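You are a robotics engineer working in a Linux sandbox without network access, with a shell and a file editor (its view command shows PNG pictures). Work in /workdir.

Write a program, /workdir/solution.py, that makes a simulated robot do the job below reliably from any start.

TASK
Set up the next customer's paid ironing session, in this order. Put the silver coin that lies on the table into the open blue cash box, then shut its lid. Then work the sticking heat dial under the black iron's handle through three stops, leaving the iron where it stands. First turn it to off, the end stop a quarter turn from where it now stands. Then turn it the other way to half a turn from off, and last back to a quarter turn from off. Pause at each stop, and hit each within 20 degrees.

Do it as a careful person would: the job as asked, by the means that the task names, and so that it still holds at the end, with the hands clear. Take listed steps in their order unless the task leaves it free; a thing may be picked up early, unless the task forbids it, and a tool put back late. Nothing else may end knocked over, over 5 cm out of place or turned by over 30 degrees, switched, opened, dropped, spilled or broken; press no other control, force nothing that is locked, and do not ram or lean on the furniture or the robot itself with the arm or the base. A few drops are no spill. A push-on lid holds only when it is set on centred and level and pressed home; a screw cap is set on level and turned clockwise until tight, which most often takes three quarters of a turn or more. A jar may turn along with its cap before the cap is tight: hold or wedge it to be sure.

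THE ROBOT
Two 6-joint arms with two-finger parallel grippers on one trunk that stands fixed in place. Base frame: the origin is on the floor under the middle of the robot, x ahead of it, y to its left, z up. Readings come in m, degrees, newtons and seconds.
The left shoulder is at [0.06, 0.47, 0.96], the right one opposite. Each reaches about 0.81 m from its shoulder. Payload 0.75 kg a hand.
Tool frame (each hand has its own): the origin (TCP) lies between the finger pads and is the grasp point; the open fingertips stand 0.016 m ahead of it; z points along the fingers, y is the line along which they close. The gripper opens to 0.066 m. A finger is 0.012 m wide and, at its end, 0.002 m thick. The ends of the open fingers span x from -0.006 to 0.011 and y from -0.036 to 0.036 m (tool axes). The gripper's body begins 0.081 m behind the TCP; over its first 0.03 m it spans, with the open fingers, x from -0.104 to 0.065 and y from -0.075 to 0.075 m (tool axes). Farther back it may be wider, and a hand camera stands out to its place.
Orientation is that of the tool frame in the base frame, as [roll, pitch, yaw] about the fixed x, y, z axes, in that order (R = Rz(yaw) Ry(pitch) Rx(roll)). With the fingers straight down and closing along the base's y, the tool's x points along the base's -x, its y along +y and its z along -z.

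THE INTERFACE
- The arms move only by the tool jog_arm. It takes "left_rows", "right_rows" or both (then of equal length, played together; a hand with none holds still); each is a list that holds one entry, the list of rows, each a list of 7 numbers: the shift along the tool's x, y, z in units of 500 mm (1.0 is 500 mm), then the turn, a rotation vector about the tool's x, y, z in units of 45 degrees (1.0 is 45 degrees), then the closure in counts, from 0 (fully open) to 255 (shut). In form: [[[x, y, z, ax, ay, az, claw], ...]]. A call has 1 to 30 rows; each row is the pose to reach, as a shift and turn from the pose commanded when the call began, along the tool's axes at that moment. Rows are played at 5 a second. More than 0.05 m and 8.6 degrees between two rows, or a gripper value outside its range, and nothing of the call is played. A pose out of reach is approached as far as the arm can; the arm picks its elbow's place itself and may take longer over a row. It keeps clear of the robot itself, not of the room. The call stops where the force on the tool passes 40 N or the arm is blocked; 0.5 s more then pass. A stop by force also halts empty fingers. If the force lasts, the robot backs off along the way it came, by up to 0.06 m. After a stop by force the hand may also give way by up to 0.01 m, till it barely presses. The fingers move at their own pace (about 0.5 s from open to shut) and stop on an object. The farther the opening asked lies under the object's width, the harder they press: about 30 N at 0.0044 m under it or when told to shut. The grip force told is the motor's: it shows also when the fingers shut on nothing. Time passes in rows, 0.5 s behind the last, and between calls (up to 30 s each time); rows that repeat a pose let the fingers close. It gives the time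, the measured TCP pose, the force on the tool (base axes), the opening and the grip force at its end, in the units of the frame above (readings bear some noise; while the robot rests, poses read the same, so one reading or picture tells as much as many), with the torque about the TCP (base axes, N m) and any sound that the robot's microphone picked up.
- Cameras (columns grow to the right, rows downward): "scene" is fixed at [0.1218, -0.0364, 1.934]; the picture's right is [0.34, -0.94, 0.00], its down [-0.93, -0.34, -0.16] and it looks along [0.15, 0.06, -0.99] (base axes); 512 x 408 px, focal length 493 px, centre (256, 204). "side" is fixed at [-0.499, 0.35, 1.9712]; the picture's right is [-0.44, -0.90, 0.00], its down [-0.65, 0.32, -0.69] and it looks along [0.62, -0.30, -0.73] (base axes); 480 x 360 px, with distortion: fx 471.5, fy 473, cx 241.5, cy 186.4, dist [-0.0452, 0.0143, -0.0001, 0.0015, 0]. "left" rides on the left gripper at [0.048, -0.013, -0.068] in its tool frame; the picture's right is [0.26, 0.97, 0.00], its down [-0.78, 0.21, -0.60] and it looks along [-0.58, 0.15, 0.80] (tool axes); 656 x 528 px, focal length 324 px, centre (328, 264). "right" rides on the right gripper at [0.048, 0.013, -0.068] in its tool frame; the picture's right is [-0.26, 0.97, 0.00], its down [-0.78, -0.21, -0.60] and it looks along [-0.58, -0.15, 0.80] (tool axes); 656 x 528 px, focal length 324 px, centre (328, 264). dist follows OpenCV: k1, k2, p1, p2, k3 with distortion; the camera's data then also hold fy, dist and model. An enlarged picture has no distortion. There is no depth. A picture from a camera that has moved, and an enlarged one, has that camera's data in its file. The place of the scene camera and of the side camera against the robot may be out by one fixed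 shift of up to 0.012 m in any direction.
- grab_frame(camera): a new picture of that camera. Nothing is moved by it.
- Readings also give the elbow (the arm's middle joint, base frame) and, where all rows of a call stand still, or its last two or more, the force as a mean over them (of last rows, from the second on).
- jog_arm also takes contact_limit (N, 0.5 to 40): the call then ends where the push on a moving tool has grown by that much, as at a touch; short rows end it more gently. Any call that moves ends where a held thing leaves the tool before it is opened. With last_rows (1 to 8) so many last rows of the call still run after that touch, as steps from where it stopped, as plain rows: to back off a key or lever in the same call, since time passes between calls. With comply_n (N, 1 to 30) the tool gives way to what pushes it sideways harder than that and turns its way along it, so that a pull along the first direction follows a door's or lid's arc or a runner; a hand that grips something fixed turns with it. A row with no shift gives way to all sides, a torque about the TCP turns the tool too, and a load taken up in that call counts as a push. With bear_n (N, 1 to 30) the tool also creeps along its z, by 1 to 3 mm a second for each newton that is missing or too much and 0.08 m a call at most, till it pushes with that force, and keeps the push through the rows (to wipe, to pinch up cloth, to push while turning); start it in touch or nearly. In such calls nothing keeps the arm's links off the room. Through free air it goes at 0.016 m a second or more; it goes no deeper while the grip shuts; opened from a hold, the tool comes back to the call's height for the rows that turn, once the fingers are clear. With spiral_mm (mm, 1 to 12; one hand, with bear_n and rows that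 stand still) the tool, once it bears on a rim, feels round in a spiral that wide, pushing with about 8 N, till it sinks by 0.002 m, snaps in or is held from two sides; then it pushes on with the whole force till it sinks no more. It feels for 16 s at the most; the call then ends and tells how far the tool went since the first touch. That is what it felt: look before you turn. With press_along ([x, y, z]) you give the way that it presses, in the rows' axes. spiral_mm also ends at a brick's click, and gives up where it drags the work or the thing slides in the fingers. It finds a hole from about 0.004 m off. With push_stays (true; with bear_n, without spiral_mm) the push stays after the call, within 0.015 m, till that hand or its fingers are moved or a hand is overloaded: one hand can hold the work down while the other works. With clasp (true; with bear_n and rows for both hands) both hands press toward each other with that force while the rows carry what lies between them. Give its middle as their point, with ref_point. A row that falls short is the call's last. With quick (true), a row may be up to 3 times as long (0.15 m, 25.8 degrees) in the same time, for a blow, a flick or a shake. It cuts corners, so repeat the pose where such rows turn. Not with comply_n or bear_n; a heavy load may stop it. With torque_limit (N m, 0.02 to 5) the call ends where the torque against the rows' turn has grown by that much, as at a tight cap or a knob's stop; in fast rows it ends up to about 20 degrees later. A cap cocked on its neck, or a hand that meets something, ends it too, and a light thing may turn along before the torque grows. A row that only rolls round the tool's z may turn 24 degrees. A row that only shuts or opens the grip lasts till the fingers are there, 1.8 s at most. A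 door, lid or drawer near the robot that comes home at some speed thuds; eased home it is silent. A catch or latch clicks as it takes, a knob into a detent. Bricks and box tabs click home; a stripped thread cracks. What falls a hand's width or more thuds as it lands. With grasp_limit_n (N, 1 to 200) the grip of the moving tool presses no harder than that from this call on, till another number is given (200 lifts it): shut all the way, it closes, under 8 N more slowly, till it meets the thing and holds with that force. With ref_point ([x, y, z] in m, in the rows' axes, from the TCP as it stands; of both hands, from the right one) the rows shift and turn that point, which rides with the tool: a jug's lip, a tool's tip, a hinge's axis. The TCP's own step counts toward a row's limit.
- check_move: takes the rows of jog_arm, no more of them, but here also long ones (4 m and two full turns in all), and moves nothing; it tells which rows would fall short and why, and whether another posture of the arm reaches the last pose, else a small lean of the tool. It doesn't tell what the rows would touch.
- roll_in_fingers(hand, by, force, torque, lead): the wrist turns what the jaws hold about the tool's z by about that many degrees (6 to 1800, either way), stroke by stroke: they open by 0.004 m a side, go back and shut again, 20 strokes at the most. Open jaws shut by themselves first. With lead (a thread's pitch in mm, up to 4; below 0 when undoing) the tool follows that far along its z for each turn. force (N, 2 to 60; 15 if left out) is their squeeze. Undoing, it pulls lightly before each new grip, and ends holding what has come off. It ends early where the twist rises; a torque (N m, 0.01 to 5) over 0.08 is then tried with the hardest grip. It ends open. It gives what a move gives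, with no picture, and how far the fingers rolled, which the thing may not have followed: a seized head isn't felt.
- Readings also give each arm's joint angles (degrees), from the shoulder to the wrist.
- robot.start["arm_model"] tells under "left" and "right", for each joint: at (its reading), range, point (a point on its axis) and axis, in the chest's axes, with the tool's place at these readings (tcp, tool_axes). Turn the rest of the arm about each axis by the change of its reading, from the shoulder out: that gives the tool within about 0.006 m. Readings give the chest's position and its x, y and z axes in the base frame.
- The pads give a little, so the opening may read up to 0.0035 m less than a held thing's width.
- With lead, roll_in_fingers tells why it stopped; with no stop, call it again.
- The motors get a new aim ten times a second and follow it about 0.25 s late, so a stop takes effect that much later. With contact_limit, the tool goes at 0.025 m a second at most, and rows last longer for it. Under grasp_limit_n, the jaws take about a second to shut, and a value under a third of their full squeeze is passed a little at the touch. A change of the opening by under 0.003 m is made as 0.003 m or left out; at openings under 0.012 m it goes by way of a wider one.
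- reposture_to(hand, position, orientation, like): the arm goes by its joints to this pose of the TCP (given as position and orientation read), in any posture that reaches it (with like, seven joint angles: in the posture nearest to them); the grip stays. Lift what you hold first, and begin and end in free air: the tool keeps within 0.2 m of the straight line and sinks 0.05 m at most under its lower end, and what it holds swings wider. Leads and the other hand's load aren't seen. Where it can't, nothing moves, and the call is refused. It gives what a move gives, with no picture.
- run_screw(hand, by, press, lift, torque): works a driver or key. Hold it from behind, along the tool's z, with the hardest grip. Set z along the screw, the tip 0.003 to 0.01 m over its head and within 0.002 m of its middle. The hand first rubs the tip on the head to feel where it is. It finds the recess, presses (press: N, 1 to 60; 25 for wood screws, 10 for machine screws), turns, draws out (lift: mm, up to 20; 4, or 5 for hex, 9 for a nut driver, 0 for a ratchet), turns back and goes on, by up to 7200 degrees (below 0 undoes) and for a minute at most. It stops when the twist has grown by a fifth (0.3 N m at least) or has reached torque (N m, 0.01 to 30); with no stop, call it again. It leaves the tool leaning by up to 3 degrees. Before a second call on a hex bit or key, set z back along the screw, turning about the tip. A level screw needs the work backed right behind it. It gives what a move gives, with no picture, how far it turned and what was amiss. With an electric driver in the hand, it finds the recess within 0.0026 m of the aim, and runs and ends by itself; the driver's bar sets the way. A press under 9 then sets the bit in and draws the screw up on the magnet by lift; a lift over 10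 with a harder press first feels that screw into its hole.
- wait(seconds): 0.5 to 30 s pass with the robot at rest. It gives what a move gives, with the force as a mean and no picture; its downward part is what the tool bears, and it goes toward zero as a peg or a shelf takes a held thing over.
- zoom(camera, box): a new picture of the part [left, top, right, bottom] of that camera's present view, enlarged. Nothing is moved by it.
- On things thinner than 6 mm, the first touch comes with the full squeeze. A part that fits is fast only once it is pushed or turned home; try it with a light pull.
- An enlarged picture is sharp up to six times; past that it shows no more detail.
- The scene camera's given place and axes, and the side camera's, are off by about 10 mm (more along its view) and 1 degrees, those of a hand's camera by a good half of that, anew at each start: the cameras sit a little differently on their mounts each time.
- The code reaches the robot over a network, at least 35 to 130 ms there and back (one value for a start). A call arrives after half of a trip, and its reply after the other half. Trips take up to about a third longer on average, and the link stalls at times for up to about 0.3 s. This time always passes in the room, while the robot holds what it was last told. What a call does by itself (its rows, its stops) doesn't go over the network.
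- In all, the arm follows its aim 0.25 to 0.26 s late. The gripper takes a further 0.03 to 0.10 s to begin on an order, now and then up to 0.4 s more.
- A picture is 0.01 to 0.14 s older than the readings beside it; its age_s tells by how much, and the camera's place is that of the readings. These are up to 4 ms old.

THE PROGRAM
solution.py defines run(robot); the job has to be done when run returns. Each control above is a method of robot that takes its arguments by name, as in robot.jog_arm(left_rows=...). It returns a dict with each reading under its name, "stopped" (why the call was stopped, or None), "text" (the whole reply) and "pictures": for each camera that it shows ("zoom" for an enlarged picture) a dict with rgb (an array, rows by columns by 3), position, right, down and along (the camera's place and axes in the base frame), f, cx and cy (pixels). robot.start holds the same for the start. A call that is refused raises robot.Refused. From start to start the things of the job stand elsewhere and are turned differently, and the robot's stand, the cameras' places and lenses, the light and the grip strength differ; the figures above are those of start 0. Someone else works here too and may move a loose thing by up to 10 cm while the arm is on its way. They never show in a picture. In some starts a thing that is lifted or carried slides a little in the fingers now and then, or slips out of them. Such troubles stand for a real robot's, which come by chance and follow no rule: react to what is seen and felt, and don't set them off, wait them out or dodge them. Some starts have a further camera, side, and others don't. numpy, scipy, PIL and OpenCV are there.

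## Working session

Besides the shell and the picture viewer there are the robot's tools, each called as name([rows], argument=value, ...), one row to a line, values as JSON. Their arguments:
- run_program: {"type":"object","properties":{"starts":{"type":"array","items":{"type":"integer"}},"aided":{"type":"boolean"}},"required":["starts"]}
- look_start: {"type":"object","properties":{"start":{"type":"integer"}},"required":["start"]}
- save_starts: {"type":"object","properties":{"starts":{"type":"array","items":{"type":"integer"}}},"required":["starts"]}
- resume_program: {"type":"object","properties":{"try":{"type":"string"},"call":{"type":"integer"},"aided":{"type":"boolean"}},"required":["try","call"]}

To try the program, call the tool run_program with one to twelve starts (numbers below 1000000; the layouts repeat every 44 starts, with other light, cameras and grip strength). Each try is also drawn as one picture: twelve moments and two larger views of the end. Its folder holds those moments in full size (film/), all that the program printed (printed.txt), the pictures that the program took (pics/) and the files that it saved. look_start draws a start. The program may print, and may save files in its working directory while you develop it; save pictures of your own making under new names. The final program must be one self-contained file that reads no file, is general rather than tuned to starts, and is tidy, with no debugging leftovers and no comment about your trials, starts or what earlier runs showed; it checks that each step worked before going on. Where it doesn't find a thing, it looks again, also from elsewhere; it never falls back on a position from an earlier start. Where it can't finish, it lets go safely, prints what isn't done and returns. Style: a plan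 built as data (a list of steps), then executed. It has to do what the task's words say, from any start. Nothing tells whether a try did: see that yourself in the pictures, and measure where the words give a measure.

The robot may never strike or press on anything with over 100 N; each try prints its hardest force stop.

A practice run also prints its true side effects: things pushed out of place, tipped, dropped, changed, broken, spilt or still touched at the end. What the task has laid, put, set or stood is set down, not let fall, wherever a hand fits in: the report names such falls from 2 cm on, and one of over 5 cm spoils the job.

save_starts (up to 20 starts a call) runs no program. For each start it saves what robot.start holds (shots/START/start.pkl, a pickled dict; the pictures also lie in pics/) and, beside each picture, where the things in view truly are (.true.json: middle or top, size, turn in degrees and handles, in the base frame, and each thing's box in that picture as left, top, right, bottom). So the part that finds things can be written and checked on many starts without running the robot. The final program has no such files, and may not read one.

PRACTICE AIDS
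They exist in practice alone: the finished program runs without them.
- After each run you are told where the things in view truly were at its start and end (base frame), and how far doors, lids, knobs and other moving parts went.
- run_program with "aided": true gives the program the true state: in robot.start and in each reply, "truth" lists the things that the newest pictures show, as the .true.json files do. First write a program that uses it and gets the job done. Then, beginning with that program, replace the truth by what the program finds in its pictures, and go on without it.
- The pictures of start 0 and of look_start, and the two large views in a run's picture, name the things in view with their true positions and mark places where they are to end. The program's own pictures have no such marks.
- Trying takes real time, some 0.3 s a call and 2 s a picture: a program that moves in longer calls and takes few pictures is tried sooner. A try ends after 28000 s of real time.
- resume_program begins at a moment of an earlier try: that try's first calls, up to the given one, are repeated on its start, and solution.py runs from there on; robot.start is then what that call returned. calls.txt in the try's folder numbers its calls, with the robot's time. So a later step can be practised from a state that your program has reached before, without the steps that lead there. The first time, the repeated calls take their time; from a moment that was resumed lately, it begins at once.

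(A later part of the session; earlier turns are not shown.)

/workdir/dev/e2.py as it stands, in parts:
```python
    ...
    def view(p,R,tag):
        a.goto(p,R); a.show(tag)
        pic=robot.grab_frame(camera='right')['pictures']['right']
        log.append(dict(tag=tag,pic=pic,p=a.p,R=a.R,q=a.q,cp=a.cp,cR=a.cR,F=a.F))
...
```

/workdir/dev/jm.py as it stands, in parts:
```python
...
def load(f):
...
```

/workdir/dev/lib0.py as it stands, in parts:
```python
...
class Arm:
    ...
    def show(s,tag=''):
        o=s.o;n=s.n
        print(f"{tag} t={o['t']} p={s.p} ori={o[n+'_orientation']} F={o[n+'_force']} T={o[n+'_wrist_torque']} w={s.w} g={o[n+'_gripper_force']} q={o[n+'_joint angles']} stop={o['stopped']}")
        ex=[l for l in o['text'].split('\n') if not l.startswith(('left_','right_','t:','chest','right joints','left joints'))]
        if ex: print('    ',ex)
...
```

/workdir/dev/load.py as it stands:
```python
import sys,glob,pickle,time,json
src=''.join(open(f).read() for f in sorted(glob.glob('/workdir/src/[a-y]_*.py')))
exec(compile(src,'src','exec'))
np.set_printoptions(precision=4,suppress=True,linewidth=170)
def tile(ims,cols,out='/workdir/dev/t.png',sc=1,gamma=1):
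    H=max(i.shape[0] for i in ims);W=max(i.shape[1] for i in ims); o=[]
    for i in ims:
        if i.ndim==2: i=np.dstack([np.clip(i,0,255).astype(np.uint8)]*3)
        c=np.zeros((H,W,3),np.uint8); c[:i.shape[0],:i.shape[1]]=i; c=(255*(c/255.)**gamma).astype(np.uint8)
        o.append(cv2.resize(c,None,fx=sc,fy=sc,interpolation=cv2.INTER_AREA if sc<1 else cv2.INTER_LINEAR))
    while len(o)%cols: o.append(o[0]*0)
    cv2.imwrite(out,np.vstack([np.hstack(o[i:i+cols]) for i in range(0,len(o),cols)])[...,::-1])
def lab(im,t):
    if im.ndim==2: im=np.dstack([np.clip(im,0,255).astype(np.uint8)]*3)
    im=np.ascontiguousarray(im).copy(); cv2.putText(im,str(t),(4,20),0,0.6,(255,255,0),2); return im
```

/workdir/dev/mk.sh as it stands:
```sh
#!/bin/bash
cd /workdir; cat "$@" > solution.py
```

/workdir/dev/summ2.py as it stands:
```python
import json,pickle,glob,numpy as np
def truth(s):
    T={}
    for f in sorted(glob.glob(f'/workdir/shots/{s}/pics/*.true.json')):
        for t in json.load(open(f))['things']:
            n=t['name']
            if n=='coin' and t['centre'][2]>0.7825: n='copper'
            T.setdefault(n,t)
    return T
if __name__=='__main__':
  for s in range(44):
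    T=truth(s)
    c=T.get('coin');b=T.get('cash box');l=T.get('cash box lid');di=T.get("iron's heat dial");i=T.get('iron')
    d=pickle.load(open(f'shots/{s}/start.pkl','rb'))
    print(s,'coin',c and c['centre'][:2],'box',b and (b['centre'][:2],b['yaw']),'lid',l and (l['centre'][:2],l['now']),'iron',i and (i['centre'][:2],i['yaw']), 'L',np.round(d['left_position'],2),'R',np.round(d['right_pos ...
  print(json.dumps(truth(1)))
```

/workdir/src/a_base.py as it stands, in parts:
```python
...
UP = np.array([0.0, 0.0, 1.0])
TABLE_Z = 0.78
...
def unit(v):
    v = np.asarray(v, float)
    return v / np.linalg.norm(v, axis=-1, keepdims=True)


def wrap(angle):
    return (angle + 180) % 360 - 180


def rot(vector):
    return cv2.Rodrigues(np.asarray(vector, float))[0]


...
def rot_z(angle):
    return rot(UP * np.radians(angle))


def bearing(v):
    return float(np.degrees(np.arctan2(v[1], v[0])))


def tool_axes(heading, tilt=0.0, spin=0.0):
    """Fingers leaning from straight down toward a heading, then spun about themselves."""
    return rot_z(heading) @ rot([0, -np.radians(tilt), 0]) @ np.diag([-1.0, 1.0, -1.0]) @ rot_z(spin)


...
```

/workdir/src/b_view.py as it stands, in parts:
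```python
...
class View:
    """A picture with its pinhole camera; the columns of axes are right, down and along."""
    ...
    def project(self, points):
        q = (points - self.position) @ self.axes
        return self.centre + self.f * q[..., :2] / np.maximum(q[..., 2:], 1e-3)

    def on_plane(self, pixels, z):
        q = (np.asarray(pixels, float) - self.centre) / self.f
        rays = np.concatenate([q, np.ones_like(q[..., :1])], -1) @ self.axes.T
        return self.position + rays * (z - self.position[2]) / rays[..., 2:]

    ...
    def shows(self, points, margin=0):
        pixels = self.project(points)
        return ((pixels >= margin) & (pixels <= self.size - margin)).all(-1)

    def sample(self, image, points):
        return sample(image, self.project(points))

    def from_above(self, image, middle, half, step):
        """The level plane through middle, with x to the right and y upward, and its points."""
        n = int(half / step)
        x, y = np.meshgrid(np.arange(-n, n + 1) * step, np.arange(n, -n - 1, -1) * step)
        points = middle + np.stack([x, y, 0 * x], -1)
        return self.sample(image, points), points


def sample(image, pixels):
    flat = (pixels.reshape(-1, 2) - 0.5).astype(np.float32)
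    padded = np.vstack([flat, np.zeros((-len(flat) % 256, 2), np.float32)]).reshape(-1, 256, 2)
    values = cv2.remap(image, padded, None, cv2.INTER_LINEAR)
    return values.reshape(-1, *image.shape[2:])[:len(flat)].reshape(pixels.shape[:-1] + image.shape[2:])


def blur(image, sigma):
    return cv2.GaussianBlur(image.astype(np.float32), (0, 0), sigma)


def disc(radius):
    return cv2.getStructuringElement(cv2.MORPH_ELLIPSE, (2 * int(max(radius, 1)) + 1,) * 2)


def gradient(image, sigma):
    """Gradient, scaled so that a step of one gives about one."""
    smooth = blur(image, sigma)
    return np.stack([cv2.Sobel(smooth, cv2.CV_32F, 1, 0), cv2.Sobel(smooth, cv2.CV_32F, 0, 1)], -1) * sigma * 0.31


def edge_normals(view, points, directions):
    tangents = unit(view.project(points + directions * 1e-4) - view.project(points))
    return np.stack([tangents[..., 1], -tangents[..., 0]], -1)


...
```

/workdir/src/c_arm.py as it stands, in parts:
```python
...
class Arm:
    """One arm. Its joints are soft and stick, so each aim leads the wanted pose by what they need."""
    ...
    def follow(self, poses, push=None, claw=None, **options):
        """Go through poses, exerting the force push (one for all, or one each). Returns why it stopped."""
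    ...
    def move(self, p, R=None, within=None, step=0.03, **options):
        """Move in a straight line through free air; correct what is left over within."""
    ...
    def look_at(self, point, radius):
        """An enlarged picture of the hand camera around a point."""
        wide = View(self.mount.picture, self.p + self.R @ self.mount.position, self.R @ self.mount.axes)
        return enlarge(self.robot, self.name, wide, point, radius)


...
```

View /workdir/dev/t.png

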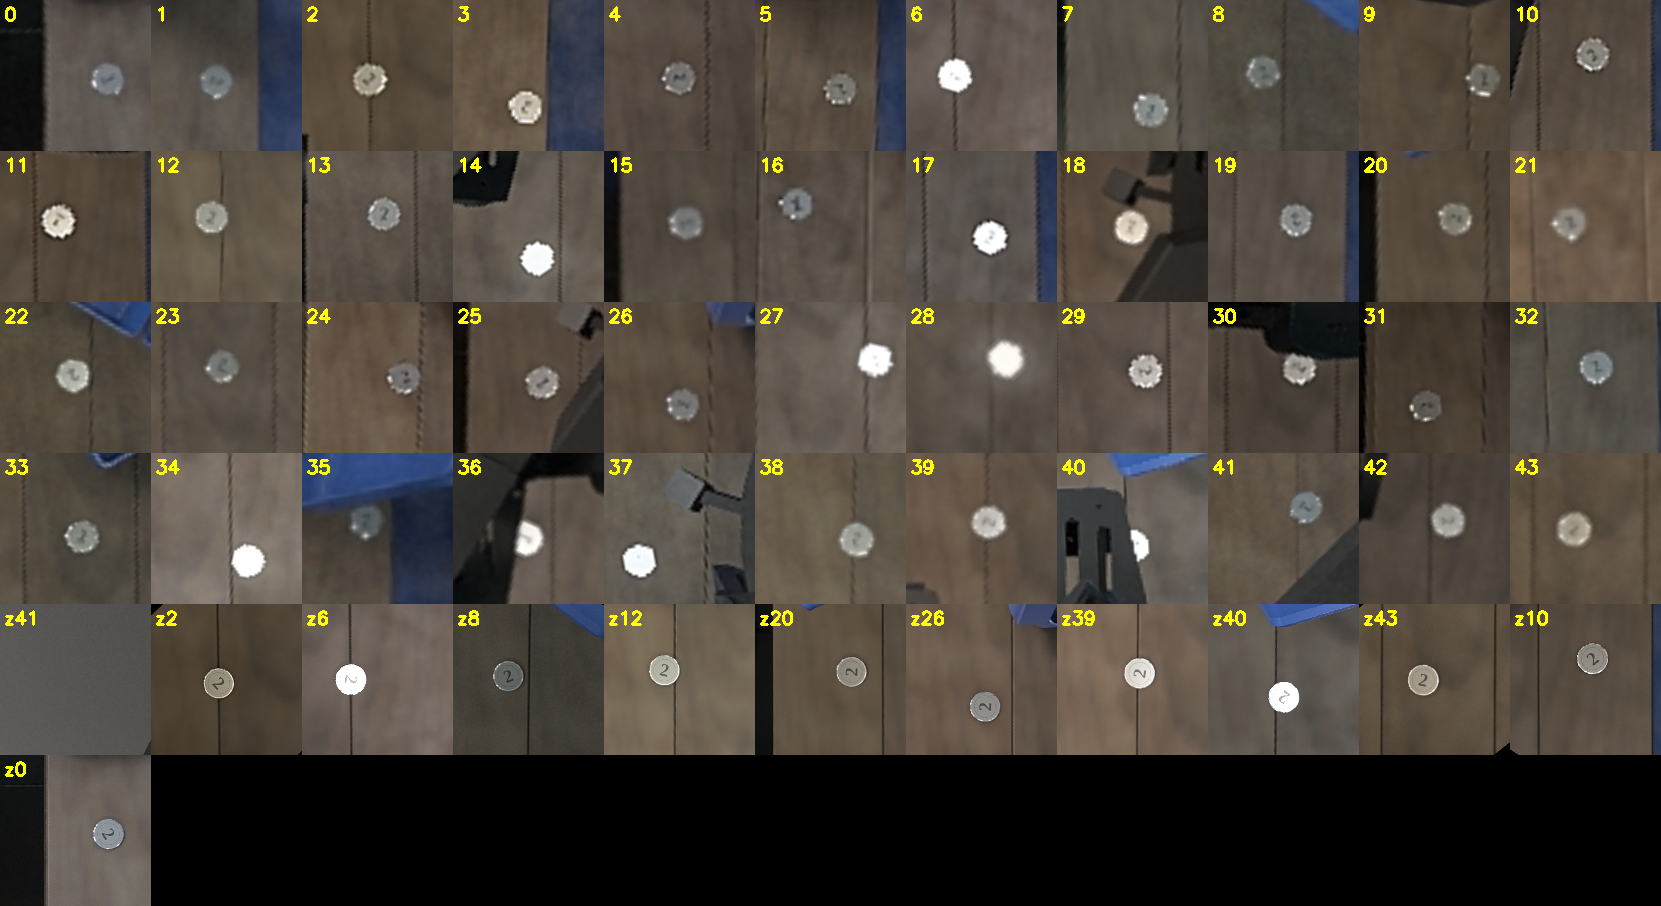

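```bash
cd /workdir; cat > dev/s.py <<'E'
from load import *
from summ2 import truth
for s in list(range(44))+[44,45,88,89,132]:
    d=pickle.load(open(f'/workdir/shots/{s}/start.pkl','rb')); v=View(d['pictures']['scene'])
    T=truth(s)
    print(s,v.position.round(2),round(v.f),v.size,v.on_plane(v.size/2,0.78)[:2].round(2),np.round(d['arm_model']['left']['point'][1],3),np.round(d['chest position'],3),'dist' in d['pictures']['scene'], end=' | ' if s%2==0 else '\n')
print(d['arm_model']['right'])
E
cd dev; python s.py
```

```text
0 [ 0.12 -0.04  1.93] 493 [512 408] [0.3  0.03] [0.06 0.47 0.  ] [ 0.   -0.    0.96] False | 1 [ 0.17 -0.27  1.87] 550 [512 408] [0.44 0.13] [0.06 0.47 0.  ] [-0.    0.    0.96] False
2 [ 0.37 -0.    1.86] 406 [512 408] [ 0.47 -0.11] [0.06 0.47 0.  ] [ 0.   -0.    0.96] False | 3 [0.14 0.03 1.95] 483 [512 408] [0.37 0.02] [0.06 0.47 0.  ] [ 0.   -0.    0.96] False
4 [ 0.21 -0.24  1.91] 411 [512 408] [0.39 0.2 ] [0.06 0.47 0.  ] [0.   0.   0.96] False | 5 [ 0.32 -0.3   1.88] 457 [512 408] [0.34 0.17] [0.06 0.47 0.  ] [-0.    0.    0.96] False
6 [0.39 0.15 1.82] 473 [512 408] [0.35 0.04] [0.06 0.47 0.  ] [-0.    0.    0.96] False | 7 [0.4  0.45 2.19] 560 [512 408] [0.32 0.01] [0.06 0.47 0.  ] [-0.    0.    0.96] False
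8 [0.39 0.19 1.93] 465 [512 408] [0.31 0.  ] [0.06 0.47 0.  ] [ 0.   -0.    0.96] False | 9 [ 0.28 -0.24  1.9 ] 432 [512 408] [0.32 0.04] [0.06 0.47 0.  ] [ 0.   -0.    0.96] False
10 [ 0.19 -0.27  1.81] 456 [512 408] [0.44 0.12] [0.06 0.47 0.  ] [ 0.   -0.    0.96] False | 11 [ 0.26 -0.11  1.85] 395 [512 408] [0.42 0.13] [0.06 0.47 0.  ] [0.   0.   0.96] False
12 [0.11 0.08 1.92] 560 [512 408] [0.39 0.06] [0.06 0.47 0.  ] [-0.   -0.    0.96] False | 13 [ 0.34 -0.13  1.88] 479 [512 408] [ 0.42 -0.01] [0.06 0.47 0.  ] [0.   0.   0.96] False
14 [ 0.15 -0.2   1.8 ] 478 [512 408] [0.44 0.03] [0.06 0.47 0.  ] [ 0.   -0.    0.96] False | 15 [ 0.17 -0.25  1.9 ] 407 [512 408] [0.45 0.18] [0.06 0.47 0.  ] [0.   0.   0.96] False
16 [-0.03 -0.03  1.87] 384 [512 408] [ 0.44 -0.04] [0.06 0.47 0.  ] [ 0.   -0.    0.96] False | 17 [0.05 0.17 1.84] 510 [512 408] [0.41 0.  ] [0.06 0.47 0.  ] [0.   0.   0.96] False
18 [-0.07 -0.16  2.05] 560 [512 408] [0.49 0.07] [0.06 0.47 0.  ] [0.   0.   0.96] False | 19 [ 0.12 -0.11  1.9 ] 456 [512 408] [0.38 0.14] [0.06 0.47 0.  ] [-0.   -0.    0.96] False
20 [0.32 0.21 1.91] 433 [512 408] [ 0.27 -0.  ] [0.06 0.47 0.  ] [0.   0.   0.96] False | 21 [-0.01 -0.04  1.86] 372 [512 408] [ 0.46 -0.03] [0.06 0.47 0.  ] [0.   0.   0.96] False
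22 [0.09 0.09 1.88] 492 [512 408] [0.4  0.04] [0.06 0.47 0.  ] [-0.   -0.    0.96] False | 23 [ 0.26 -0.26  1.89] 432 [512 408] [0.44 0.21] [0.06 0.47 0.  ] [ 0.   -0.    0.96] False
24 [ 0.02 -0.21  1.83] 426 [512 408] [ 0.46 -0.05] [0.06 0.47 0.  ] [-0.   -0.    0.96] False | 25 [ 0.15 -0.06  1.83] 387 [512 408] [0.4  0.07] [0.06 0.47 0.  ] [0.   0.   0.96] False
26 [-0.11 -0.13  2.17] 560 [512 408] [ 0.39 -0.06] [0.06 0.47 0.  ] [-0.    0.    0.96] False | 27 [0.35 0.38 2.24] 560 [512 408] [0.26 0.  ] [0.06 0.47 0.  ] [ 0.   -0.    0.96] False
28 [0.29 0.21 1.82] 352 [512 408] [0.44 0.05] [0.06 0.47 0.  ] [-0.   -0.    0.96] False | 29 [ 0.23 -0.08  1.93] 482 [512 408] [0.45 0.14] [0.06 0.47 0.  ] [0.   0.   0.96] False
30 [ 0.28 -0.13  1.88] 396 [512 408] [0.45 0.09] [0.06 0.47 0.  ] [ 0.   -0.    0.96] False | 31 [ 0.   -0.1   1.83] 455 [512 408] [ 0.51 -0.04] [0.06 0.47 0.  ] [-0.    0.    0.96] False
32 [0.14 0.01 1.95] 538 [512 408] [0.4  0.02] [0.06 0.47 0.  ] [-0.   -0.    0.96] False | 33 [ 0.27 -0.29  2.13] 560 [512 408] [0.47 0.1 ] [0.06 0.47 0.  ] [-0.    0.    0.96] False
34 [ 0.27 -0.23  1.83] 504 [512 408] [0.32 0.07] [0.06 0.47 0.  ] [-0.   -0.    0.96] False | 35 [ 0.02 -0.12  1.85] 436 [512 408] [ 0.46 -0.1 ] [0.06 0.47 0.  ] [ 0.   -0.    0.96] False
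36 [ 0.24 -0.11  1.87] 444 [512 408] [0.33 0.11] [0.06 0.47 0.  ] [-0.    0.    0.96] False | 37 [-0.01 -0.05  1.82] 489 [512 408] [0.36 0.02] [0.06 0.47 0.  ] [-0.   -0.    0.96] False
38 [0.13 0.02 1.93] 505 [512 408] [0.37 0.07] [0.06 0.47 0.  ] [-0.    0.    0.96] False | 39 [0.25 0.11 1.8 ] 407 [512 408] [0.4  0.05] [0.06 0.47 0.  ] [-0.    0.    0.96] False
40 [ 0.24 -0.09  1.83] 541 [512 408] [ 0.4  -0.08] [0.06 0.47 0.  ] [0.   0.   0.96] False | 41 [-0.12 -0.52  1.43] 466 [512 408] [0.59 0.34] [0.06 0.47 0.  ] [-0.    0.    0.96] False
42 [ 0.17 -0.26  2.11] 560 [512 408] [0.43 0.16] [0.06 0.47 0.  ] [ 0.   -0.    0.96] False | 43 [ 0.42 -0.17  2.17] 505 [512 408] [0.26 0.03] [0.06 0.47 0.  ] [0.   0.   0.96] False
44 [-0.07 -0.02  1.88] 405 [512 408] [ 0.36 -0.05] [0.06 0.47 0.  ] [-0.   -0.    0.96] False | 45 [0.45 0.2  1.87] 535 [512 408] [0.33 0.  ] [0.06 0.47 0.  ] [-0.   -0.    0.96] False
88 [0.14 0.01 1.94] 489 [512 408] [0.29 0.03] [0.06 0.47 0.  ] [ 0.   -0.    0.96] False | 89 [0.42 0.14 1.89] 534 [512 408] [0.34 0.  ] [0.06 0.47 0.  ] [-0.    0.    0.96] False
132 [-0.21  0.06  2.2 ] 560 [512 408] [ 0.37 -0.07] [0.06 0.47 0.  ] [-0.   -0.    0.96] False | {'at': [-0.1, -19.28, 0.0, 90.77, 0.1, 108.92, -0.12], 'range': [[-175.0, 175.0], [-104.0, 70.0], [0.0, 0.0], [2.0, 178.0], [-175.0, 175.0], [-105.0, 126.0], [-175.0, 175.0]], 'point': [[0.06, -0.47, -0.0481], [0.06, -0.47, 0.0], [0.06, -0.47, 0.0], [0.0171, -0.4699, 0.3028], [0.2068, -0.4703, 0.3663], [0.3016, -0.4704, 0.3981], [0.3009, -0.4703, 0.2934]], 'axis': [[0.0, 0.0, 1.0], [0.0018, 1.0, 0.0], [0.0, 0.0, 0.0], [0.0018, 1.0, 0.0], [0.9482, -0.0017, 0.3175], [0.0013, 1.0, 0.0016], [-0.007, 0.0016, -1.0]], 'slides': [False, False, False, False, False, False, False], 'tcp': [0.3003, -0.4701, 0.1984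], 'tool_axes': [[-1.0, -0.0001, 0.0062], [-0.0001, 1.0, 0.0016], [-0.0062, 0.0016, -1.0]]}
```

```bash
cd /workdir; cat > dev/s.py <<'E'
from load import *
from summ2 import truth
for s in list(range(44)):
    T=truth(s); B=np.array(T['cash box']['centre']); H=rot_z(T['cash box']['yaw']); C=np.array(T['coin']['centre'])
    q=H.T@(C-B)
    print(s,q[:2].round(3),'L%.2f R%.2f'%(np.hypot(*(C[:2]-[0.06,0.47])),np.hypot(*(C[:2]-[0.06,-0.47]))),'box L%.2f R%.2f'%(np.hypot(*(B[:2]-[0.06,0.47])),np.hypot(*(B[:2]-[0.06,-0.47]))),'lid rel L %d'%wrap(bearing(H[:,1])-bearing(B-[0.06,0.47,0])),end=' | ' if s%2==0 else '\n')
ims=[]
for s in (2,6,8,12,20,26,39,40,43,10,0,41):
    d=pickle.load(open(f'/workdir/runs/010_start{s}/cal.pkl','rb')); ims.append(lab(d['box']['rgb'],s))
tile(ims,4,sc=0.9)
E
cd dev; python s.py
```

```text
0 [-0.203  0.024] L0.41 R0.63 box L0.26 R0.82 lid rel L -141 | 1 [-0.158  0.152] L0.58 R0.65 box L0.38 R0.78 lid rel L -74
2 [-0.007 -0.2  ] L0.68 R0.45 box L0.55 R0.64 lid rel L 123 | 3 [0.256 0.207] L0.59 R0.66 box L0.31 R0.86 lid rel L 8
4 [-0.1   -0.308] L0.54 R0.50 box L0.34 R0.82 lid rel L 127 | 5 [-0.221 -0.03 ] L0.57 R0.67 box L0.41 R0.84 lid rel L -152
6 [-0.125 -0.256] L0.71 R0.53 box L0.49 R0.74 lid rel L 158 | 7 [-0.336  0.185] L0.64 R0.46 box L0.41 R0.83 lid rel L -134
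8 [-0.082  0.233] L0.47 R0.59 box L0.35 R0.84 lid rel L -98 | 9 [-0.23  -0.144] L0.65 R0.59 box L0.40 R0.74 lid rel L -148
10 [ 0.226 -0.015] L0.64 R0.58 box L0.42 R0.68 lid rel L 82 | 11 [ 0.296 -0.217] L0.68 R0.52 box L0.35 R0.78 lid rel L 86
12 [0.201 0.081] L0.44 R0.62 box L0.34 R0.84 lid rel L -10 | 13 [ 0.29  -0.058] L0.69 R0.42 box L0.49 R0.70 lid rel L 40
14 [0.282 0.148] L0.78 R0.45 box L0.48 R0.64 lid rel L 35 | 15 [-0.152 -0.361] L0.60 R0.48 box L0.39 R0.86 lid rel L 122
16 [-0.23   0.063] L0.50 R0.66 box L0.38 R0.88 lid rel L -149 | 17 [-0.087  0.312] L0.63 R0.60 box L0.35 R0.81 lid rel L -56
18 [0.216 0.014] L0.61 R0.52 box L0.46 R0.71 lid rel L 33 | 19 [-0.166 -0.177] L0.59 R0.64 box L0.36 R0.78 lid rel L -165
20 [-0.203  0.162] L0.53 R0.57 box L0.37 R0.81 lid rel L -117 | 21 [-0.023 -0.18 ] L0.45 R0.66 box L0.35 R0.83 lid rel L 117
22 [0.168 0.067] L0.49 R0.56 box L0.37 R0.74 lid rel L 12 | 23 [-0.077 -0.202] L0.55 R0.62 box L0.44 R0.82 lid rel L 131
24 [0.039 0.19 ] L0.46 R0.60 box L0.38 R0.80 lid rel L -68 | 25 [ 0.119 -0.269] L0.57 R0.48 box L0.38 R0.77 lid rel L 89
26 [-0.179  0.123] L0.49 R0.56 box L0.42 R0.77 lid rel L -139 | 27 [-0.4   -0.072] L0.64 R0.53 box L0.35 R0.87 lid rel L -164
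28 [ 0.05  -0.277] L0.66 R0.58 box L0.42 R0.78 lid rel L 127 | 29 [ 0.238 -0.168] L0.58 R0.56 box L0.35 R0.80 lid rel L 74
30 [ 0.338 -0.11 ] L0.67 R0.52 box L0.39 R0.79 lid rel L 59 | 31 [ 0.078 -0.176] L0.49 R0.58 box L0.49 R0.76 lid rel L 56
32 [0.237 0.172] L0.55 R0.67 box L0.31 R0.88 lid rel L 2 | 33 [ 0.158 -0.115] L0.67 R0.51 box L0.53 R0.68 lid rel L 75
34 [-0.339 -0.048] L0.74 R0.46 box L0.47 R0.72 lid rel L -145 | 35 [0.102 0.168] L0.56 R0.69 box L0.37 R0.75 lid rel L 25
36 [-0.358 -0.029] L0.64 R0.50 box L0.38 R0.81 lid rel L -154 | 37 [-0.263 -0.193] L0.69 R0.39 box L0.46 R0.69 lid rel L 176
38 [0.287 0.086] L0.52 R0.55 box L0.32 R0.83 lid rel L 6 | 39 [-0.052 -0.173] L0.59 R0.53 box L0.48 R0.70 lid rel L 139
40 [0.11  0.223] L0.73 R0.42 box L0.55 R0.63 lid rel L -22 | 41 [ 0.333 -0.167] L0.68 R0.41 box L0.37 R0.73 lid rel L 70
42 [ 0.17  -0.248] L0.67 R0.52 box L0.40 R0.73 lid rel L 109 | 43 [-0.074 -0.279] L0.68 R0.43 box L0.46 R0.69 lid rel L 142
```

View /workdir/dev/t.png

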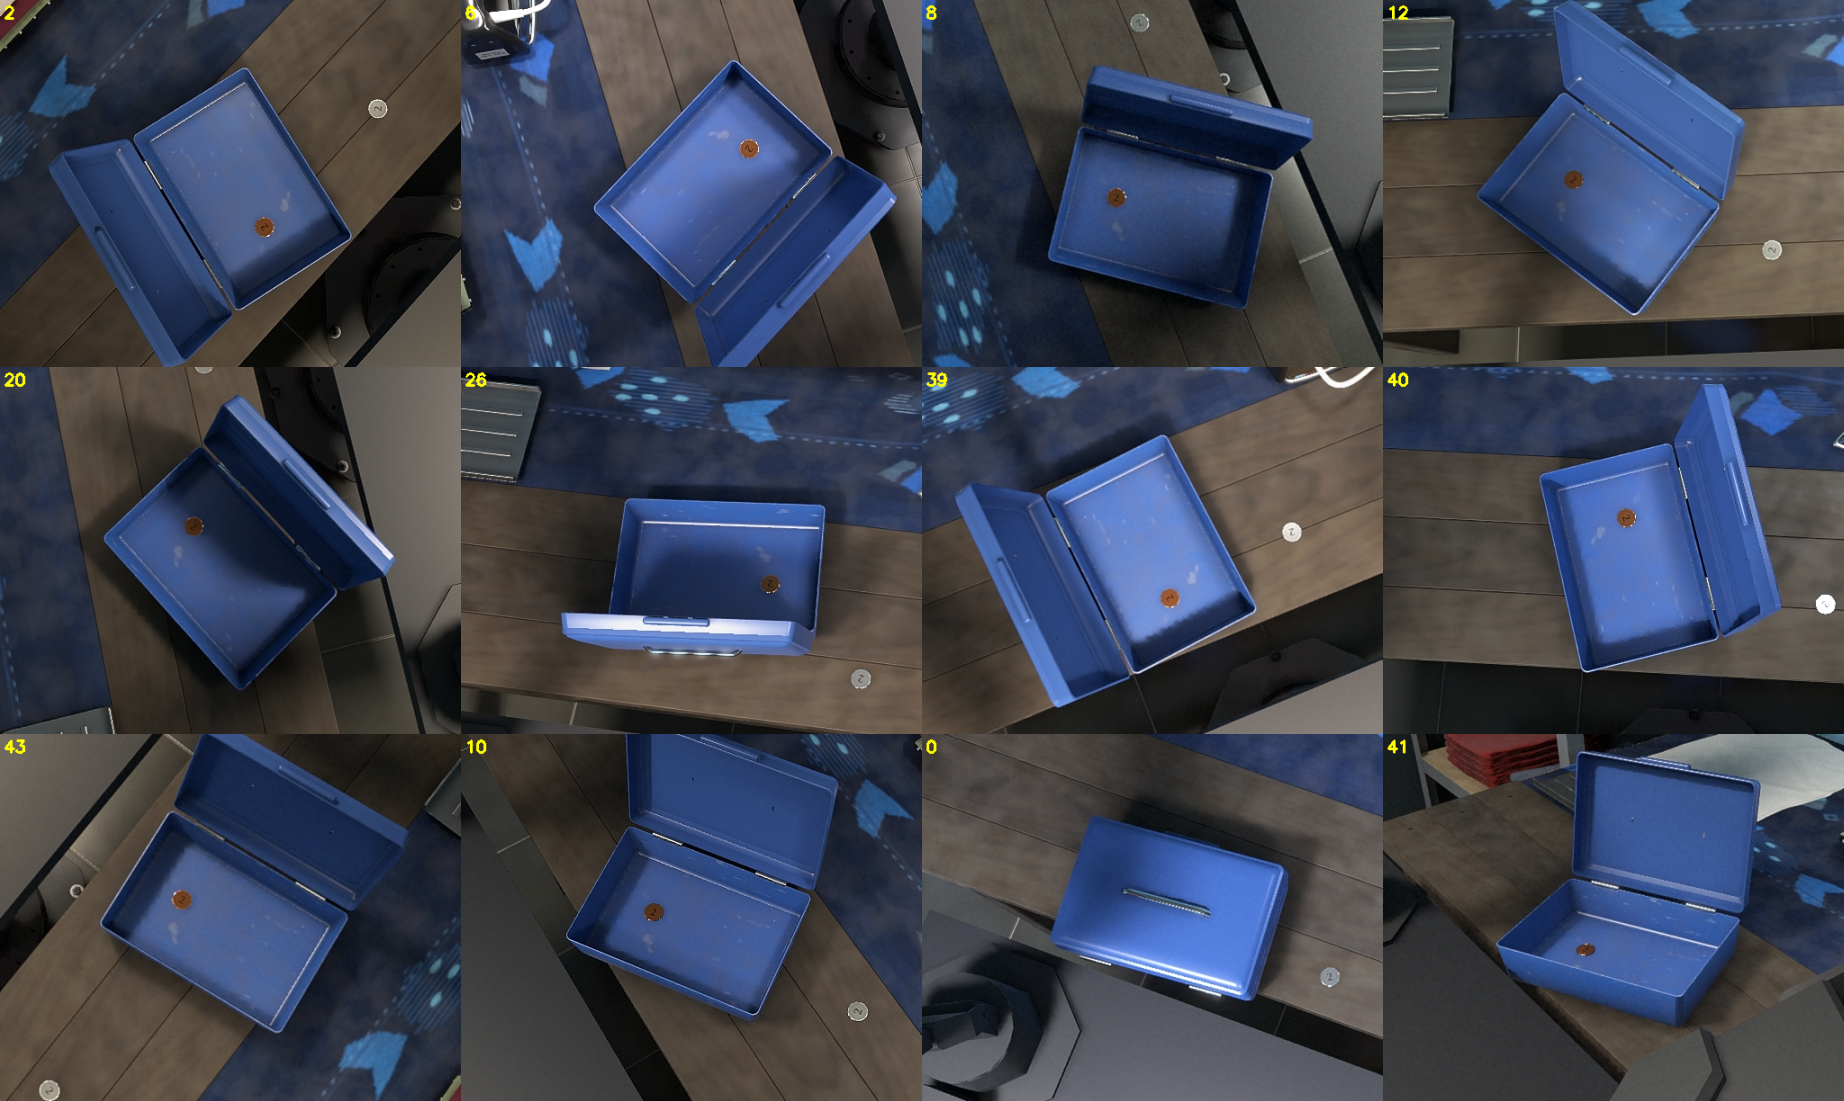

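```bash
cd /workdir; cat > src/e_coin.py <<'E'


# ---------------------------------------------------------------- finding the coin

COIN_RADIUS, COIN_RING, COIN_Z = 0.012, 0.00875, TABLE_Z + 0.002


def circle(count):
    angles = np.arange(count) * 2 * np.pi / count
    return np.stack([np.cos(angles), np.sin(angles), 0 * angles], -1)


def silver_discs(view, middle, half, scales=(1.0,)):
    """Coin-sized grey discs that are lighter than their ground all round: [(contrast, middle)], best first."""
    step = max(half / 250, 0.0005)
    smooth = blur(view.rgb, max(0.5 * step * view.scale(middle), 0.3)) + 8
    plan, points = view.from_above(smooth, middle, half + 0.02, step)
    light, tint = np.log(plan.min(2) + 1), np.log((plan.max(2) + 1) / (plan.min(2) + 1))
    visible, found = view.shows(points), []
    for scale in scales:
        radius = COIN_RADIUS * scale / step
        gap = max(0.0012, 0.9 / view.scale(middle)) / step

        def shifted(way, distance):
            return cv2.warpAffine(light, np.c_[np.eye(2), way[:2] * distance], light.shape[::-1])

        steps = np.sort([shifted(way, radius - gap) - shifted(way, radius + gap) for way in circle(20)], 0)
        face = disc(0.7 * radius).astype(np.float32)
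        grey = cv2.filter2D(tint, -1, face / face.sum()) < 0.5
        whole = cv2.erode(visible.astype(np.uint8), disc(radius + gap), borderValue=0) > 0
        contrast = np.minimum(steps[1:10], 0.5).mean(0) * (grey & whole)
        for v, u in np.argwhere((contrast > 0.05) & (contrast == cv2.dilate(contrast, disc(radius)))):
            found.append((contrast[v, u], view.position + (points[v, u] - view.position) / scale))
    return sorted(found, key=lambda disc: -disc[0])


def fit_coin(view, middle):
    """The middle and normal of the coin's face from the ring printed on it, or None."""
    grey = np.log(view.rgb.mean(2) + 5.0)
    sigma = max(0.0001 * view.scale(middle), 0.8)
    dark, ways = blur(grey, 2.2 * sigma) - blur(grey, sigma), circle(90)
    sight = unit(middle - view.position)
    across = unit(np.cross(sight, view.axes[:, 1]))
    basis = np.array([across * 0.001, np.cross(sight, across) * 0.001, sight * 0.005])

    def pose(x):
        return middle + x[:3] @ basis, rot([x[3] * 0.05, x[4] * 0.05, 0])

    def ring(x, radii=COIN_RING):
        p, R = pose(x)
        return p + (ways @ R.T) * radii

    def misfit(x):
        p, R = pose(x)
        flat = View(view.picture, (view.position - p) @ R, R.T @ view.axes).on_plane(pixels, 0)
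        return (np.linalg.norm(flat, axis=1) - COIN_RING) / 0.00003

    x = np.zeros(5)
    for reach in (0.0013, 0.0005, 0.0002):
        radii = COIN_RING + np.linspace(-reach, reach, 81)
        seen = view.project(ring(x, radii[:, None, None]))
        depth = sample(dark, seen)
        pixels, clear = seen[depth.argmax(0), np.arange(len(ways))], depth.max(0) > 0.01
        x = least_squares(lambda x: np.r_[misfit(x) * clear, x[3:]], x, loss="cauchy", f_scale=reach / 0.0002).x
    share = np.mean(clear & (np.abs(misfit(x)) < 2))
    p, R = pose(x)
    view.share = share
    return (p, R[:, 2]) if share > 0.7 else None
E
cat > dev/s.py <<'E'
from load import *
from summ2 import truth
for s in (4,14,41,15,37,27,43,29):
    d=pickle.load(open(f'/workdir/runs/023_start{s}/coin.pkl','rb'))
    for o in d['out']:
        v=View(o['pic'],o['pos'],o['axes']); t=time.time()
        c=silver_discs(v,d['C'],0.04,(0.8,0.86,0.93,1,1.07,1.15,1.24))
        if not c: print(s,o['k'],'none'); continue
        f=fit_coin(v,c[0][1]) if o['k']=='zoom' else None
        print(s,o['k'],'%.2f'%c[0][0],((c[0][1]-d['C'])*1e3).round(1),f and ((f[0]-d['C'])*1e3).round(1),f and np.degrees(f[1][:2]).round(1),getattr(v,'share',0).__round__(2),'%.2fs'%(time.time()-t))
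E
cd dev; python s.py
```

```text
4 wide 0.50 [4.  6.5 0. ] None None 0 0.20s
4 zoom 0.50 [4. 7. 0.] [4.4 6.4 1.3] [-1.2 -1.2] 0.96 0.19s
4 wide 0.50 [3.  5.5 0. ] None None 0 0.18s
4 zoom 0.50 [3.  5.5 0. ] [3.2 5.  1.4] [-0.7 -1.9] 0.98 0.20s
4 wide 0.50 [2.5 4.  0. ] None None 0 0.19s
4 zoom 0.50 [2. 4. 0.] [2.6 3.9 1.4] [-0.8 -1.4] 0.72 0.20s
14 wide 0.50 [ 3.  13.5  0. ] None None 0 0.20s
14 zoom 0.50 [ 2.5 14.5  0. ] [ 2.4 13.6  1.7] [-1.1 -3.2] 0.96 0.20s
14 wide 0.47 [ 1. 10.  0.] None None 0 0.18s
14 zoom 0.50 [ 1. 10.  0.] [0.7 9.7 1.5] [-0.9 -3. ] 0.93 0.20s
14 wide 0.48 [0.5 8.5 0. ] None None 0 0.18s
14 zoom 0.50 [0.5 8.5 0. ] [0.3 8.1 1. ] [-1.5 -3. ] 0.96 0.20s
41 wide 0.46 [-1.5  4.   0. ] None None 0 0.18s
41 zoom 0.47 [-2.   3.5  0. ] [-1.6  3.6  1.8] [ 0.5 -0.7] 0.97 0.20s
41 wide 0.41 [-1.5  2.5  0. ] None None 0 0.18s
41 zoom 0.44 [-1.   2.5  0. ] [-1.4  2.4  1.7] [ 0.  -0.9] 0.97 0.20s
41 wide 0.40 [-0.5  2.   0. ] None None 0 0.18s
41 zoom 0.44 [-1.  2.  0.] [-1.2  1.6  2. ] [ 0.4 -0.5] 0.93 0.20s
15 wide 0.50 [3.  4.5 0. ] None None 0 0.18s
15 zoom 0.50 [2.5 4.5 0. ] None None 0.66 0.20s
15 wide 0.50 [3. 3. 0.] None None 0 0.18s
15 zoom 0.50 [3.  3.5 0. ] [2.7 3.8 2.6] [ 0.3 -1. ] 0.79 0.20s
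15 wide 0.50 [3.5 1.5 0. ] None None 0 0.18s
15 zoom 0.50 [4. 2. 0.] [2.8 2.9 3.1] [ 0.4 -1.1] 0.94 0.20s
37 wide 0.50 [-4.5 -3.5  0. ] None None 0 0.18s
37 zoom 0.50 [-4.5 -3.5  0. ] [-4.7 -4.1  2.9] [ 3.1 -0.2] 0.99 0.20s
37 wide 0.47 [-1.  -4.5  0. ] None None 0 0.18s
37 zoom 0.47 [-1.  -4.5  0. ] [-1.3 -4.5  2.6] [ 2.  -0.3] 0.98 0.19s
37 wide 0.46 [ 0.5 -4.5  0. ] None None 0 0.18s
37 zoom 0.45 [ 0.5 -4.5  0. ] [-0.2 -4.9  2.7] [ 2.  -0.1] 0.99 0.20s
27 wide none
27 zoom 0.11 [ 20.4  -3.8 -45.1] None None 0.29 0.21s
27 wide 0.50 [ 6.1  3.6 -9.2] None None 0 0.18s
27 zoom 0.50 [2.5 7.5 0. ] [ 3.5  5.8 -2.4] [-1.3 -2.9] 0.92 0.20s
27 wide 0.49 [1.5 6.  0. ] None None 0 0.19s
27 zoom 0.49 [1.5 5.5 0. ] [ 2.7  4.1 -1.9] [-1.4 -2.4] 0.89 0.20s
43 wide 0.50 [-9.5 -1.5  0. ] None None 0 0.18s
43 zoom 0.50 [-9.5 -1.   0. ] [-9.3 -2.   1.2] [ 3.4 -0.7] 0.96 0.19s
43 wide 0.50 [-4. -4.  0.] None None 0 0.18s
43 zoom 0.50 [-4.5 -3.5  0. ] [-4.5 -4.   1.2] [ 3.6 -1.2] 0.97 0.20s
43 wide 0.50 [-2.5 -5.   0. ] None None 0 0.18s
43 zoom 0.50 [-2.  -4.5  0. ] [-1.9 -5.2  1.4] [ 3.2 -1. ] 0.98 0.20s
29 wide 0.50 [10.  5.  0.] None None 0 0.18s
29 zoom 0.50 [9.5 5.  0. ] [ 9.9  5.2 -0.7] [-3.4 -2.9] 0.98 0.19s
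29 wide 0.49 [6.  3.5 0. ] None None 0 0.17s
29 zoom 0.48 [6.5 3.5 0. ] [ 6.7  2.9 -1.5] [-3.4 -2.7] 0.96 0.19s
29 wide 0.48 [4.  2.5 0. ] None None 0 0.17s
29 zoom 0.48 [4.  2.5 0. ] [ 4.5  1.6 -1.3] [-3.5 -2.6] 0.94 0.19s
```

```bash
cd /workdir; sed -i 's/contrast = np.minimum(steps\[1:10\], 0.5).mean(0)/contrast = np.tanh(steps[1:10]).mean(0)/' src/e_coin.py; cat > dev/e13.py <<'E'


import pickle
np.set_printoptions(precision=4,suppress=True,linewidth=160)
def coin(o):
    c=[t for t in o['truth'] if t['name']=='coin' and t['centre'][1]<0.05]
    return (c[0]['centre'],c[0].get('tilt')) if c else None
def run(robot):
    C=np.array(coin(robot.start)[0])
    name='left' if C[1]>-0.07 else 'right'
    a=Arm(robot,name)
    az=bearing(C-a.shoulder); n=UP; Z=C[2]
    a.move(C+UP*0.3-rot_z(az)@[0.08,0,0],tool_axes(az,10))
    for tilt,dx in ((0,0),(10,0),(20,0),(30,0),(40,0),(30,0.003),(30,-0.003)):
        TIP=np.array([np.interp(tilt,[0,12,40],[0.003,0.0055,0.008]),0,0.016]); LOW=np.array([0.008,0,0.016])
        def pose(z):
            R=rot(np.cross(UP,n))@tool_axes(az,tilt); R0=tool_axes(az,tilt)
            off=R0@TIP; off[2]=(R0@LOW)[2]
            return C+rot_z(az)@[dx,0,0]+UP*z-rot(np.cross(UP,n))@off,R
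        for z in (0.035,0.012):
            a.move(*pose(z),within=0.002,claw=115,step=0.02)
            v=a.look_at(C,0.035); c=silver_discs(v,C,0.03,(0.86,0.93,1,1.07,1.15)); f=fit_coin(v,c[0][1])
            if f is None: print('noring'); continue
            n=f[1]; tip=a.p+a.R@TIP; C=tip+rot(np.cross(n,UP))@(f[0]-tip)-UP*0.002
        a.move(*pose(0.006),within=0.0012,step=0.005)
        zs=[0.0045,0.003,0.0015,0,-0.001,-0.001,-0.001]
        a.follow([pose(z) for z in zs],push=np.outer([0,0,0,0.3,0.6,1,1],-UP*4))
        e=rot_z(az).T@(a.p-pose(0)[0]); print(tilt,dx,'down',(e*1e3).round(1),a.reply['stopped'] or '',end=' ')
        a.follow([pose(-0.001)]*2,push=-UP*4,claw=255); print('w',a.width,end=' ')
        p0=a.p.copy(); a.follow([(p0+UP*z,a.R) for z in (0.002,0.005,0.01,0.02,0.04,0.04)]); print('up w',a.width,a.reply['stopped'] or '',end=' ')
        r=robot.zoom(camera=name,box=[200,100,460,310]); print(coin(r),end=' ')
        a.move(p0+UP*0.008); a.follow([(p0+UP*z,a.R) for z in (0.006,0.004,0.002,0.001,0.001)]); a.follow([(a.p,a.R)]*2,claw=115)
        a.move(a.p+UP*0.02); print(coin(a.reply))
E
dev/mk.sh src/[a-e]_*.py dev/e13.py
```

```text
(no output)
```

run_program(starts=[4,43], aided=true)

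```text
start 4: the program ran to its end; ended at 124 s after 119 calls; force stops 0; side effects: none; picture: runs/024_start4/film.png
truly, at the start (base frame, m): coin middle [0.292, -0.023, 0.781], turned 109.0 degrees; cash box middle [0.354, 0.295, 0.806], turned 7.0 degrees; cash box lid middle [0.337, 0.424, 0.914], turned to 105.0 degrees (shut 0.0, open 105.0); iron's heat dial middle [0.57, -0.194, 0.832], turned to 90.0 degrees (shut 0.0, open 270.0); coin middle [0.296, 0.293, 0.785], turned 17.0 degrees
truly, at the end (base frame, m): coin middle [0.31, -0.061, 0.781], turned 91.0 degrees; cash box middle [0.354, 0.295, 0.806], turned 7.0 degrees; cash box lid middle [0.337, 0.424, 0.914], turned to 105.0 degrees (shut 0.0, open 105.0); iron's heat dial middle [0.57, -0.194, 0.832], turned to 90.0 degrees (shut 0.0, open 270.0); iron middle [0.575, -0.18, 0.834], turned 69.0 degrees; coin middle [0.296, 0.293, 0.785], turned 17.0 degrees
truly, parts that move: cash box lid turns from 0 (shut) to 105 (open) degrees: 105 at the start, 105 to 105 on the way, 105 at the end; iron's heat dial turns from 0 (shut) to 270 (open) degrees: 90 at the start, 90 to 90 on the way, 90 at the end
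0 0 down [ 1.3 -0.1 -0.4]  w 0.0229 up w 0.0229  ([0.294, -0.028, 0.824], 1) ([0.292, -0.024, 0.781], 0)
10 0 down [-0.3 -1.  -0.1]  w 0.0229 up w 0.0229  ([0.29, -0.025, 0.822], 0) ([0.291, -0.026, 0.781], 0)
20 0 down [-1.8 -0.1  0.2]  w 0.0227 up w 0.0227  ([0.291, -0.026, 0.817], 1) ([0.292, -0.027, 0.781], 0)
30 0 down [-0.2  0.2  0.3]  w 0.0229 up w 0.0229  ([0.293, -0.026, 0.821], 0) ([0.292, -0.027, 0.781], 0)
40 0 down [-0.3 -0.3  0.8]  w 0.0229 up w 0.0229  ([0.29, -0.03, 0.82], 0) ([0.293, -0.031, 0.781], 0)
30 0.003 down [0.6 0.1 0.6]  w 0.0229 up w 0.0229  ([0.291, -0.036, 0.824], 0) ([0.291, -0.034, 0.781], 0)
30 -0.003 down [-0.  -0.4  0.1]  w 0.0227 up w 0.0 stopped in row 4 (left hand): the held thing left the tool; the commanded pose is now the measured one ([0.31, -0.061, 0.781], 0) ([0.31, -0.061, 0.781], 0)

start 43: the program ran to its end; ended at 132 s after 116 calls; force stops 0; side effects: none; picture: runs/024_start43/film.png
truly, at the start (base frame, m): coin middle [0.348, -0.146, 0.781], turned -12.0 degrees; cash box middle [0.387, 0.14, 0.806], turned 7.0 degrees; cash box lid middle [0.372, 0.269, 0.914], turned to 105.0 degrees (shut 0.0, open 105.0); iron's heat dial middle [0.583, -0.232, 0.832], turned to 90.0 degrees (shut 0.0, open 270.0); coin middle [0.329, 0.138, 0.785], turned 16.0 degrees
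truly, at the end (base frame, m): coin middle [0.368, -0.154, 0.781], turned 5.0 degrees; cash box middle [0.387, 0.14, 0.806], turned 7.0 degrees; cash box lid middle [0.372, 0.269, 0.914], turned to 105.0 degrees (shut 0.0, open 105.0); iron's heat dial middle [0.583, -0.232, 0.832], turned to 90.0 degrees (shut 0.0, open 270.0); iron middle [0.589, -0.246, 0.834], turned -65.0 degrees; coin middle [0.329, 0.138, 0.785], turned 16.0 degrees
truly, parts that move: cash box lid turns from 0 (shut) to 105 (open) degrees: 105 at the start, 105 to 105 on the way, 105 at the end; iron's heat dial turns from 0 (shut) to 270 (open) degrees: 90 at the start, 90 to 90 on the way, 90 at the end
0 0 down [-1.9 -1.1 -0.5]  w 0.023 up w 0.023  ([0.353, -0.149, 0.822], 0) ([0.35, -0.151, 0.781], 0)
10 0 down [-2.7 -1.6 -0. ]  w 0.0229 up w 0.0229  ([0.354, -0.156, 0.819], 0) ([0.353, -0.158, 0.781], 0)
20 0 down [-2.   1.2  0.3]  w 0.0228 up w 0.0228  ([0.354, -0.159, 0.819], 1) ([0.355, -0.159, 0.781], 0)
30 0 down [-0.2  0.8  0.6]  w 0.0227 up w 0.0227  ([0.358, -0.158, 0.822], 0) ([0.357, -0.16, 0.781], 0)
40 0 down [ 1.2 -0.6  0.2]  w 0.0229 up w 0.0229  ([0.363, -0.162, 0.821], 1) ([0.36, -0.161, 0.781], 0)
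30 0.003 down [0.5 0.3 0. ]  w 0.0229 up w 0.0229  ([0.363, -0.162, 0.823], 1) ([0.363, -0.163, 0.781], 0)
30 -0.003 down [-1.3  0.8  0.7]  w 0.0 up w 0.0  ([0.368, -0.154, 0.781], 0) ([0.368, -0.154, 0.781], 0)
```

```bash
cd /workdir; cat > src/f_box.py <<'E'


# ---------------------------------------------------------------- finding the cash box

class Solid:
    """A cuboid between two corners of the frame (p, R)."""

    def __init__(self, p, R, low, high):
        self.R, self.half, self.middle = R, np.subtract(high, low) / 2, p + R @ np.add(low, high) / 2

    def local(self, points):
        return (points - self.middle) @ self.R

    def distance(self, points):
        beyond = np.abs(self.local(points)) - self.half
        return np.linalg.norm(np.maximum(beyond, 0), axis=-1) + np.minimum(beyond.max(-1), 0)

    def hides(self, points, eye):
        start = self.local(eye)
        cuts = (np.array([-self.half, self.half])[:, None] - start) / (self.local(points) - start + 1e-9)
        return cuts.min(0).max(-1) < np.minimum(cuts.max(0).min(-1), 0.99)

    def edges(self, eye):
        """Points along the edges that face an eye, their directions, and whether they are on the outline."""
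        found, facing = [], self.local(eye) / self.half
        for along in range(3):
            i, j = (along + 1) % 3, (along + 2) % 3
            for si, sj in ((-1, -1), (-1, 1), (1, -1), (1, 1)):
                faces = int(si * facing[i] > 1) + int(sj * facing[j] > 1)
                count = int(self.half[along] / 0.006) - 1
                for offset in (np.arange(count) - (count - 1) / 2) * 0.012 if faces else ():
                    point = self.half * (si * np.eye(3)[i] + sj * np.eye(3)[j]) + offset * np.eye(3)[along]
                    found.append((point, np.eye(3)[along], faces == 1))
        points, directions, outline = map(np.array, zip(*found))
        return self.middle + points @ self.R.T, directions @ self.R.T, outline


class Box:
    """The cash box: p is the middle of its foot, y of R points to the hinge, lid is the lid's angle."""
    HALF, HEIGHT, FLOOR = np.array([0.125, 0.084]), 0.053, 0.004
    HINGE, LID_LENGTH, LID_DEPTH, LID_OPEN = np.array([0, 0.086, 0.054]), 0.17, 0.023, 105

    def __init__(self, p, R, lid):
        self.p, self.R, self.lid = p, R, lid
        self.hinge, self.lid_axes = p + R @ self.HINGE, R @ rot([-np.radians(lid), 0, 0])
        self.body = Solid(p, R, [*-self.HALF, 0], [*self.HALF, self.HEIGHT])
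        self.cover = Solid(self.hinge, self.lid_axes, [-self.HALF[0], -self.LID_LENGTH, 0],
                           [self.HALF[0], -0.002, self.LID_DEPTH])

    def edges(self, view):
        """The points and directions of the edges that a view would show."""
        found = []
        for solid, other in ((self.body, self.cover), (self.cover, self.body)):
            points, directions, outline = solid.edges(view.position)
            rim = solid.local(points)[:, 2] * (1 if solid is self.body else -1) > solid.half[2] - 1e-4
            keep = (outline | rim) & ~other.hides(points, view.position) & view.shows(points, 3)
            found.append(np.hstack([points, directions])[keep])
        return np.hsplit(np.vstack(found), 2)
E
cat > dev/s.py <<'E'
from load import *
from summ2 import truth
ims=[]
for s in (2,8,12,26,40,10,0,41):
    d=pickle.load(open(f'/workdir/runs/010_start{s}/cal.pkl','rb')); v=View(d['box']); T=truth(s)
    b=Box(np.array([*T['cash box']['centre'][:2],0.78]),rot_z(T['cash box']['yaw']),T['cash box lid']['now'])
    g=gradient(np.log(v.rgb+10.),1.2)
    P,D=b.edges(v); N=edge_normals(v,P,D); px=v.project(P)
    best=max(((np.minimum(np.linalg.norm((sample(g,px+[du,dv])*N[:,None]).sum(-1),axis=1),.4).mean(),du,dv) for du in range(-50,51,2) for dv in range(-50,51,2)))
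    im=v.rgb.copy()
    for q in px+best[1:]: cv2.circle(im,tuple(np.round(q-.5).astype(int)),1,(255,255,0),-1)
    ims.append(lab(im,s))
tile(ims,3,sc=1,gamma=.8)
E
cd dev; python s.py
```

```text
Traceback (most recent call last):
  File "/workdir/dev/s.py", line 9, in <module>
    best=max(((np.minimum(np.linalg.norm((sample(g,px+[du,dv])*N[:,None]).sum(-1),axis=1),.4).mean(),du,dv) for du in range(-50,51,2) for dv in range(-50,51,2)))
  File "/workdir/dev/s.py", line 9, in <genexpr>
    best=max(((np.minimum(np.linalg.norm((sample(g,px+[du,dv])*N[:,None]).sum(-1),axis=1),.4).mean(),du,dv) for du in range(-50,51,2) for dv in range(-50,51,2)))
                                          ~~~~~~^^^^^^^^^^^^^^
  File "src", line 102, in sample
ValueError: cannot reshape array of size 256 into shape (3,2)
```

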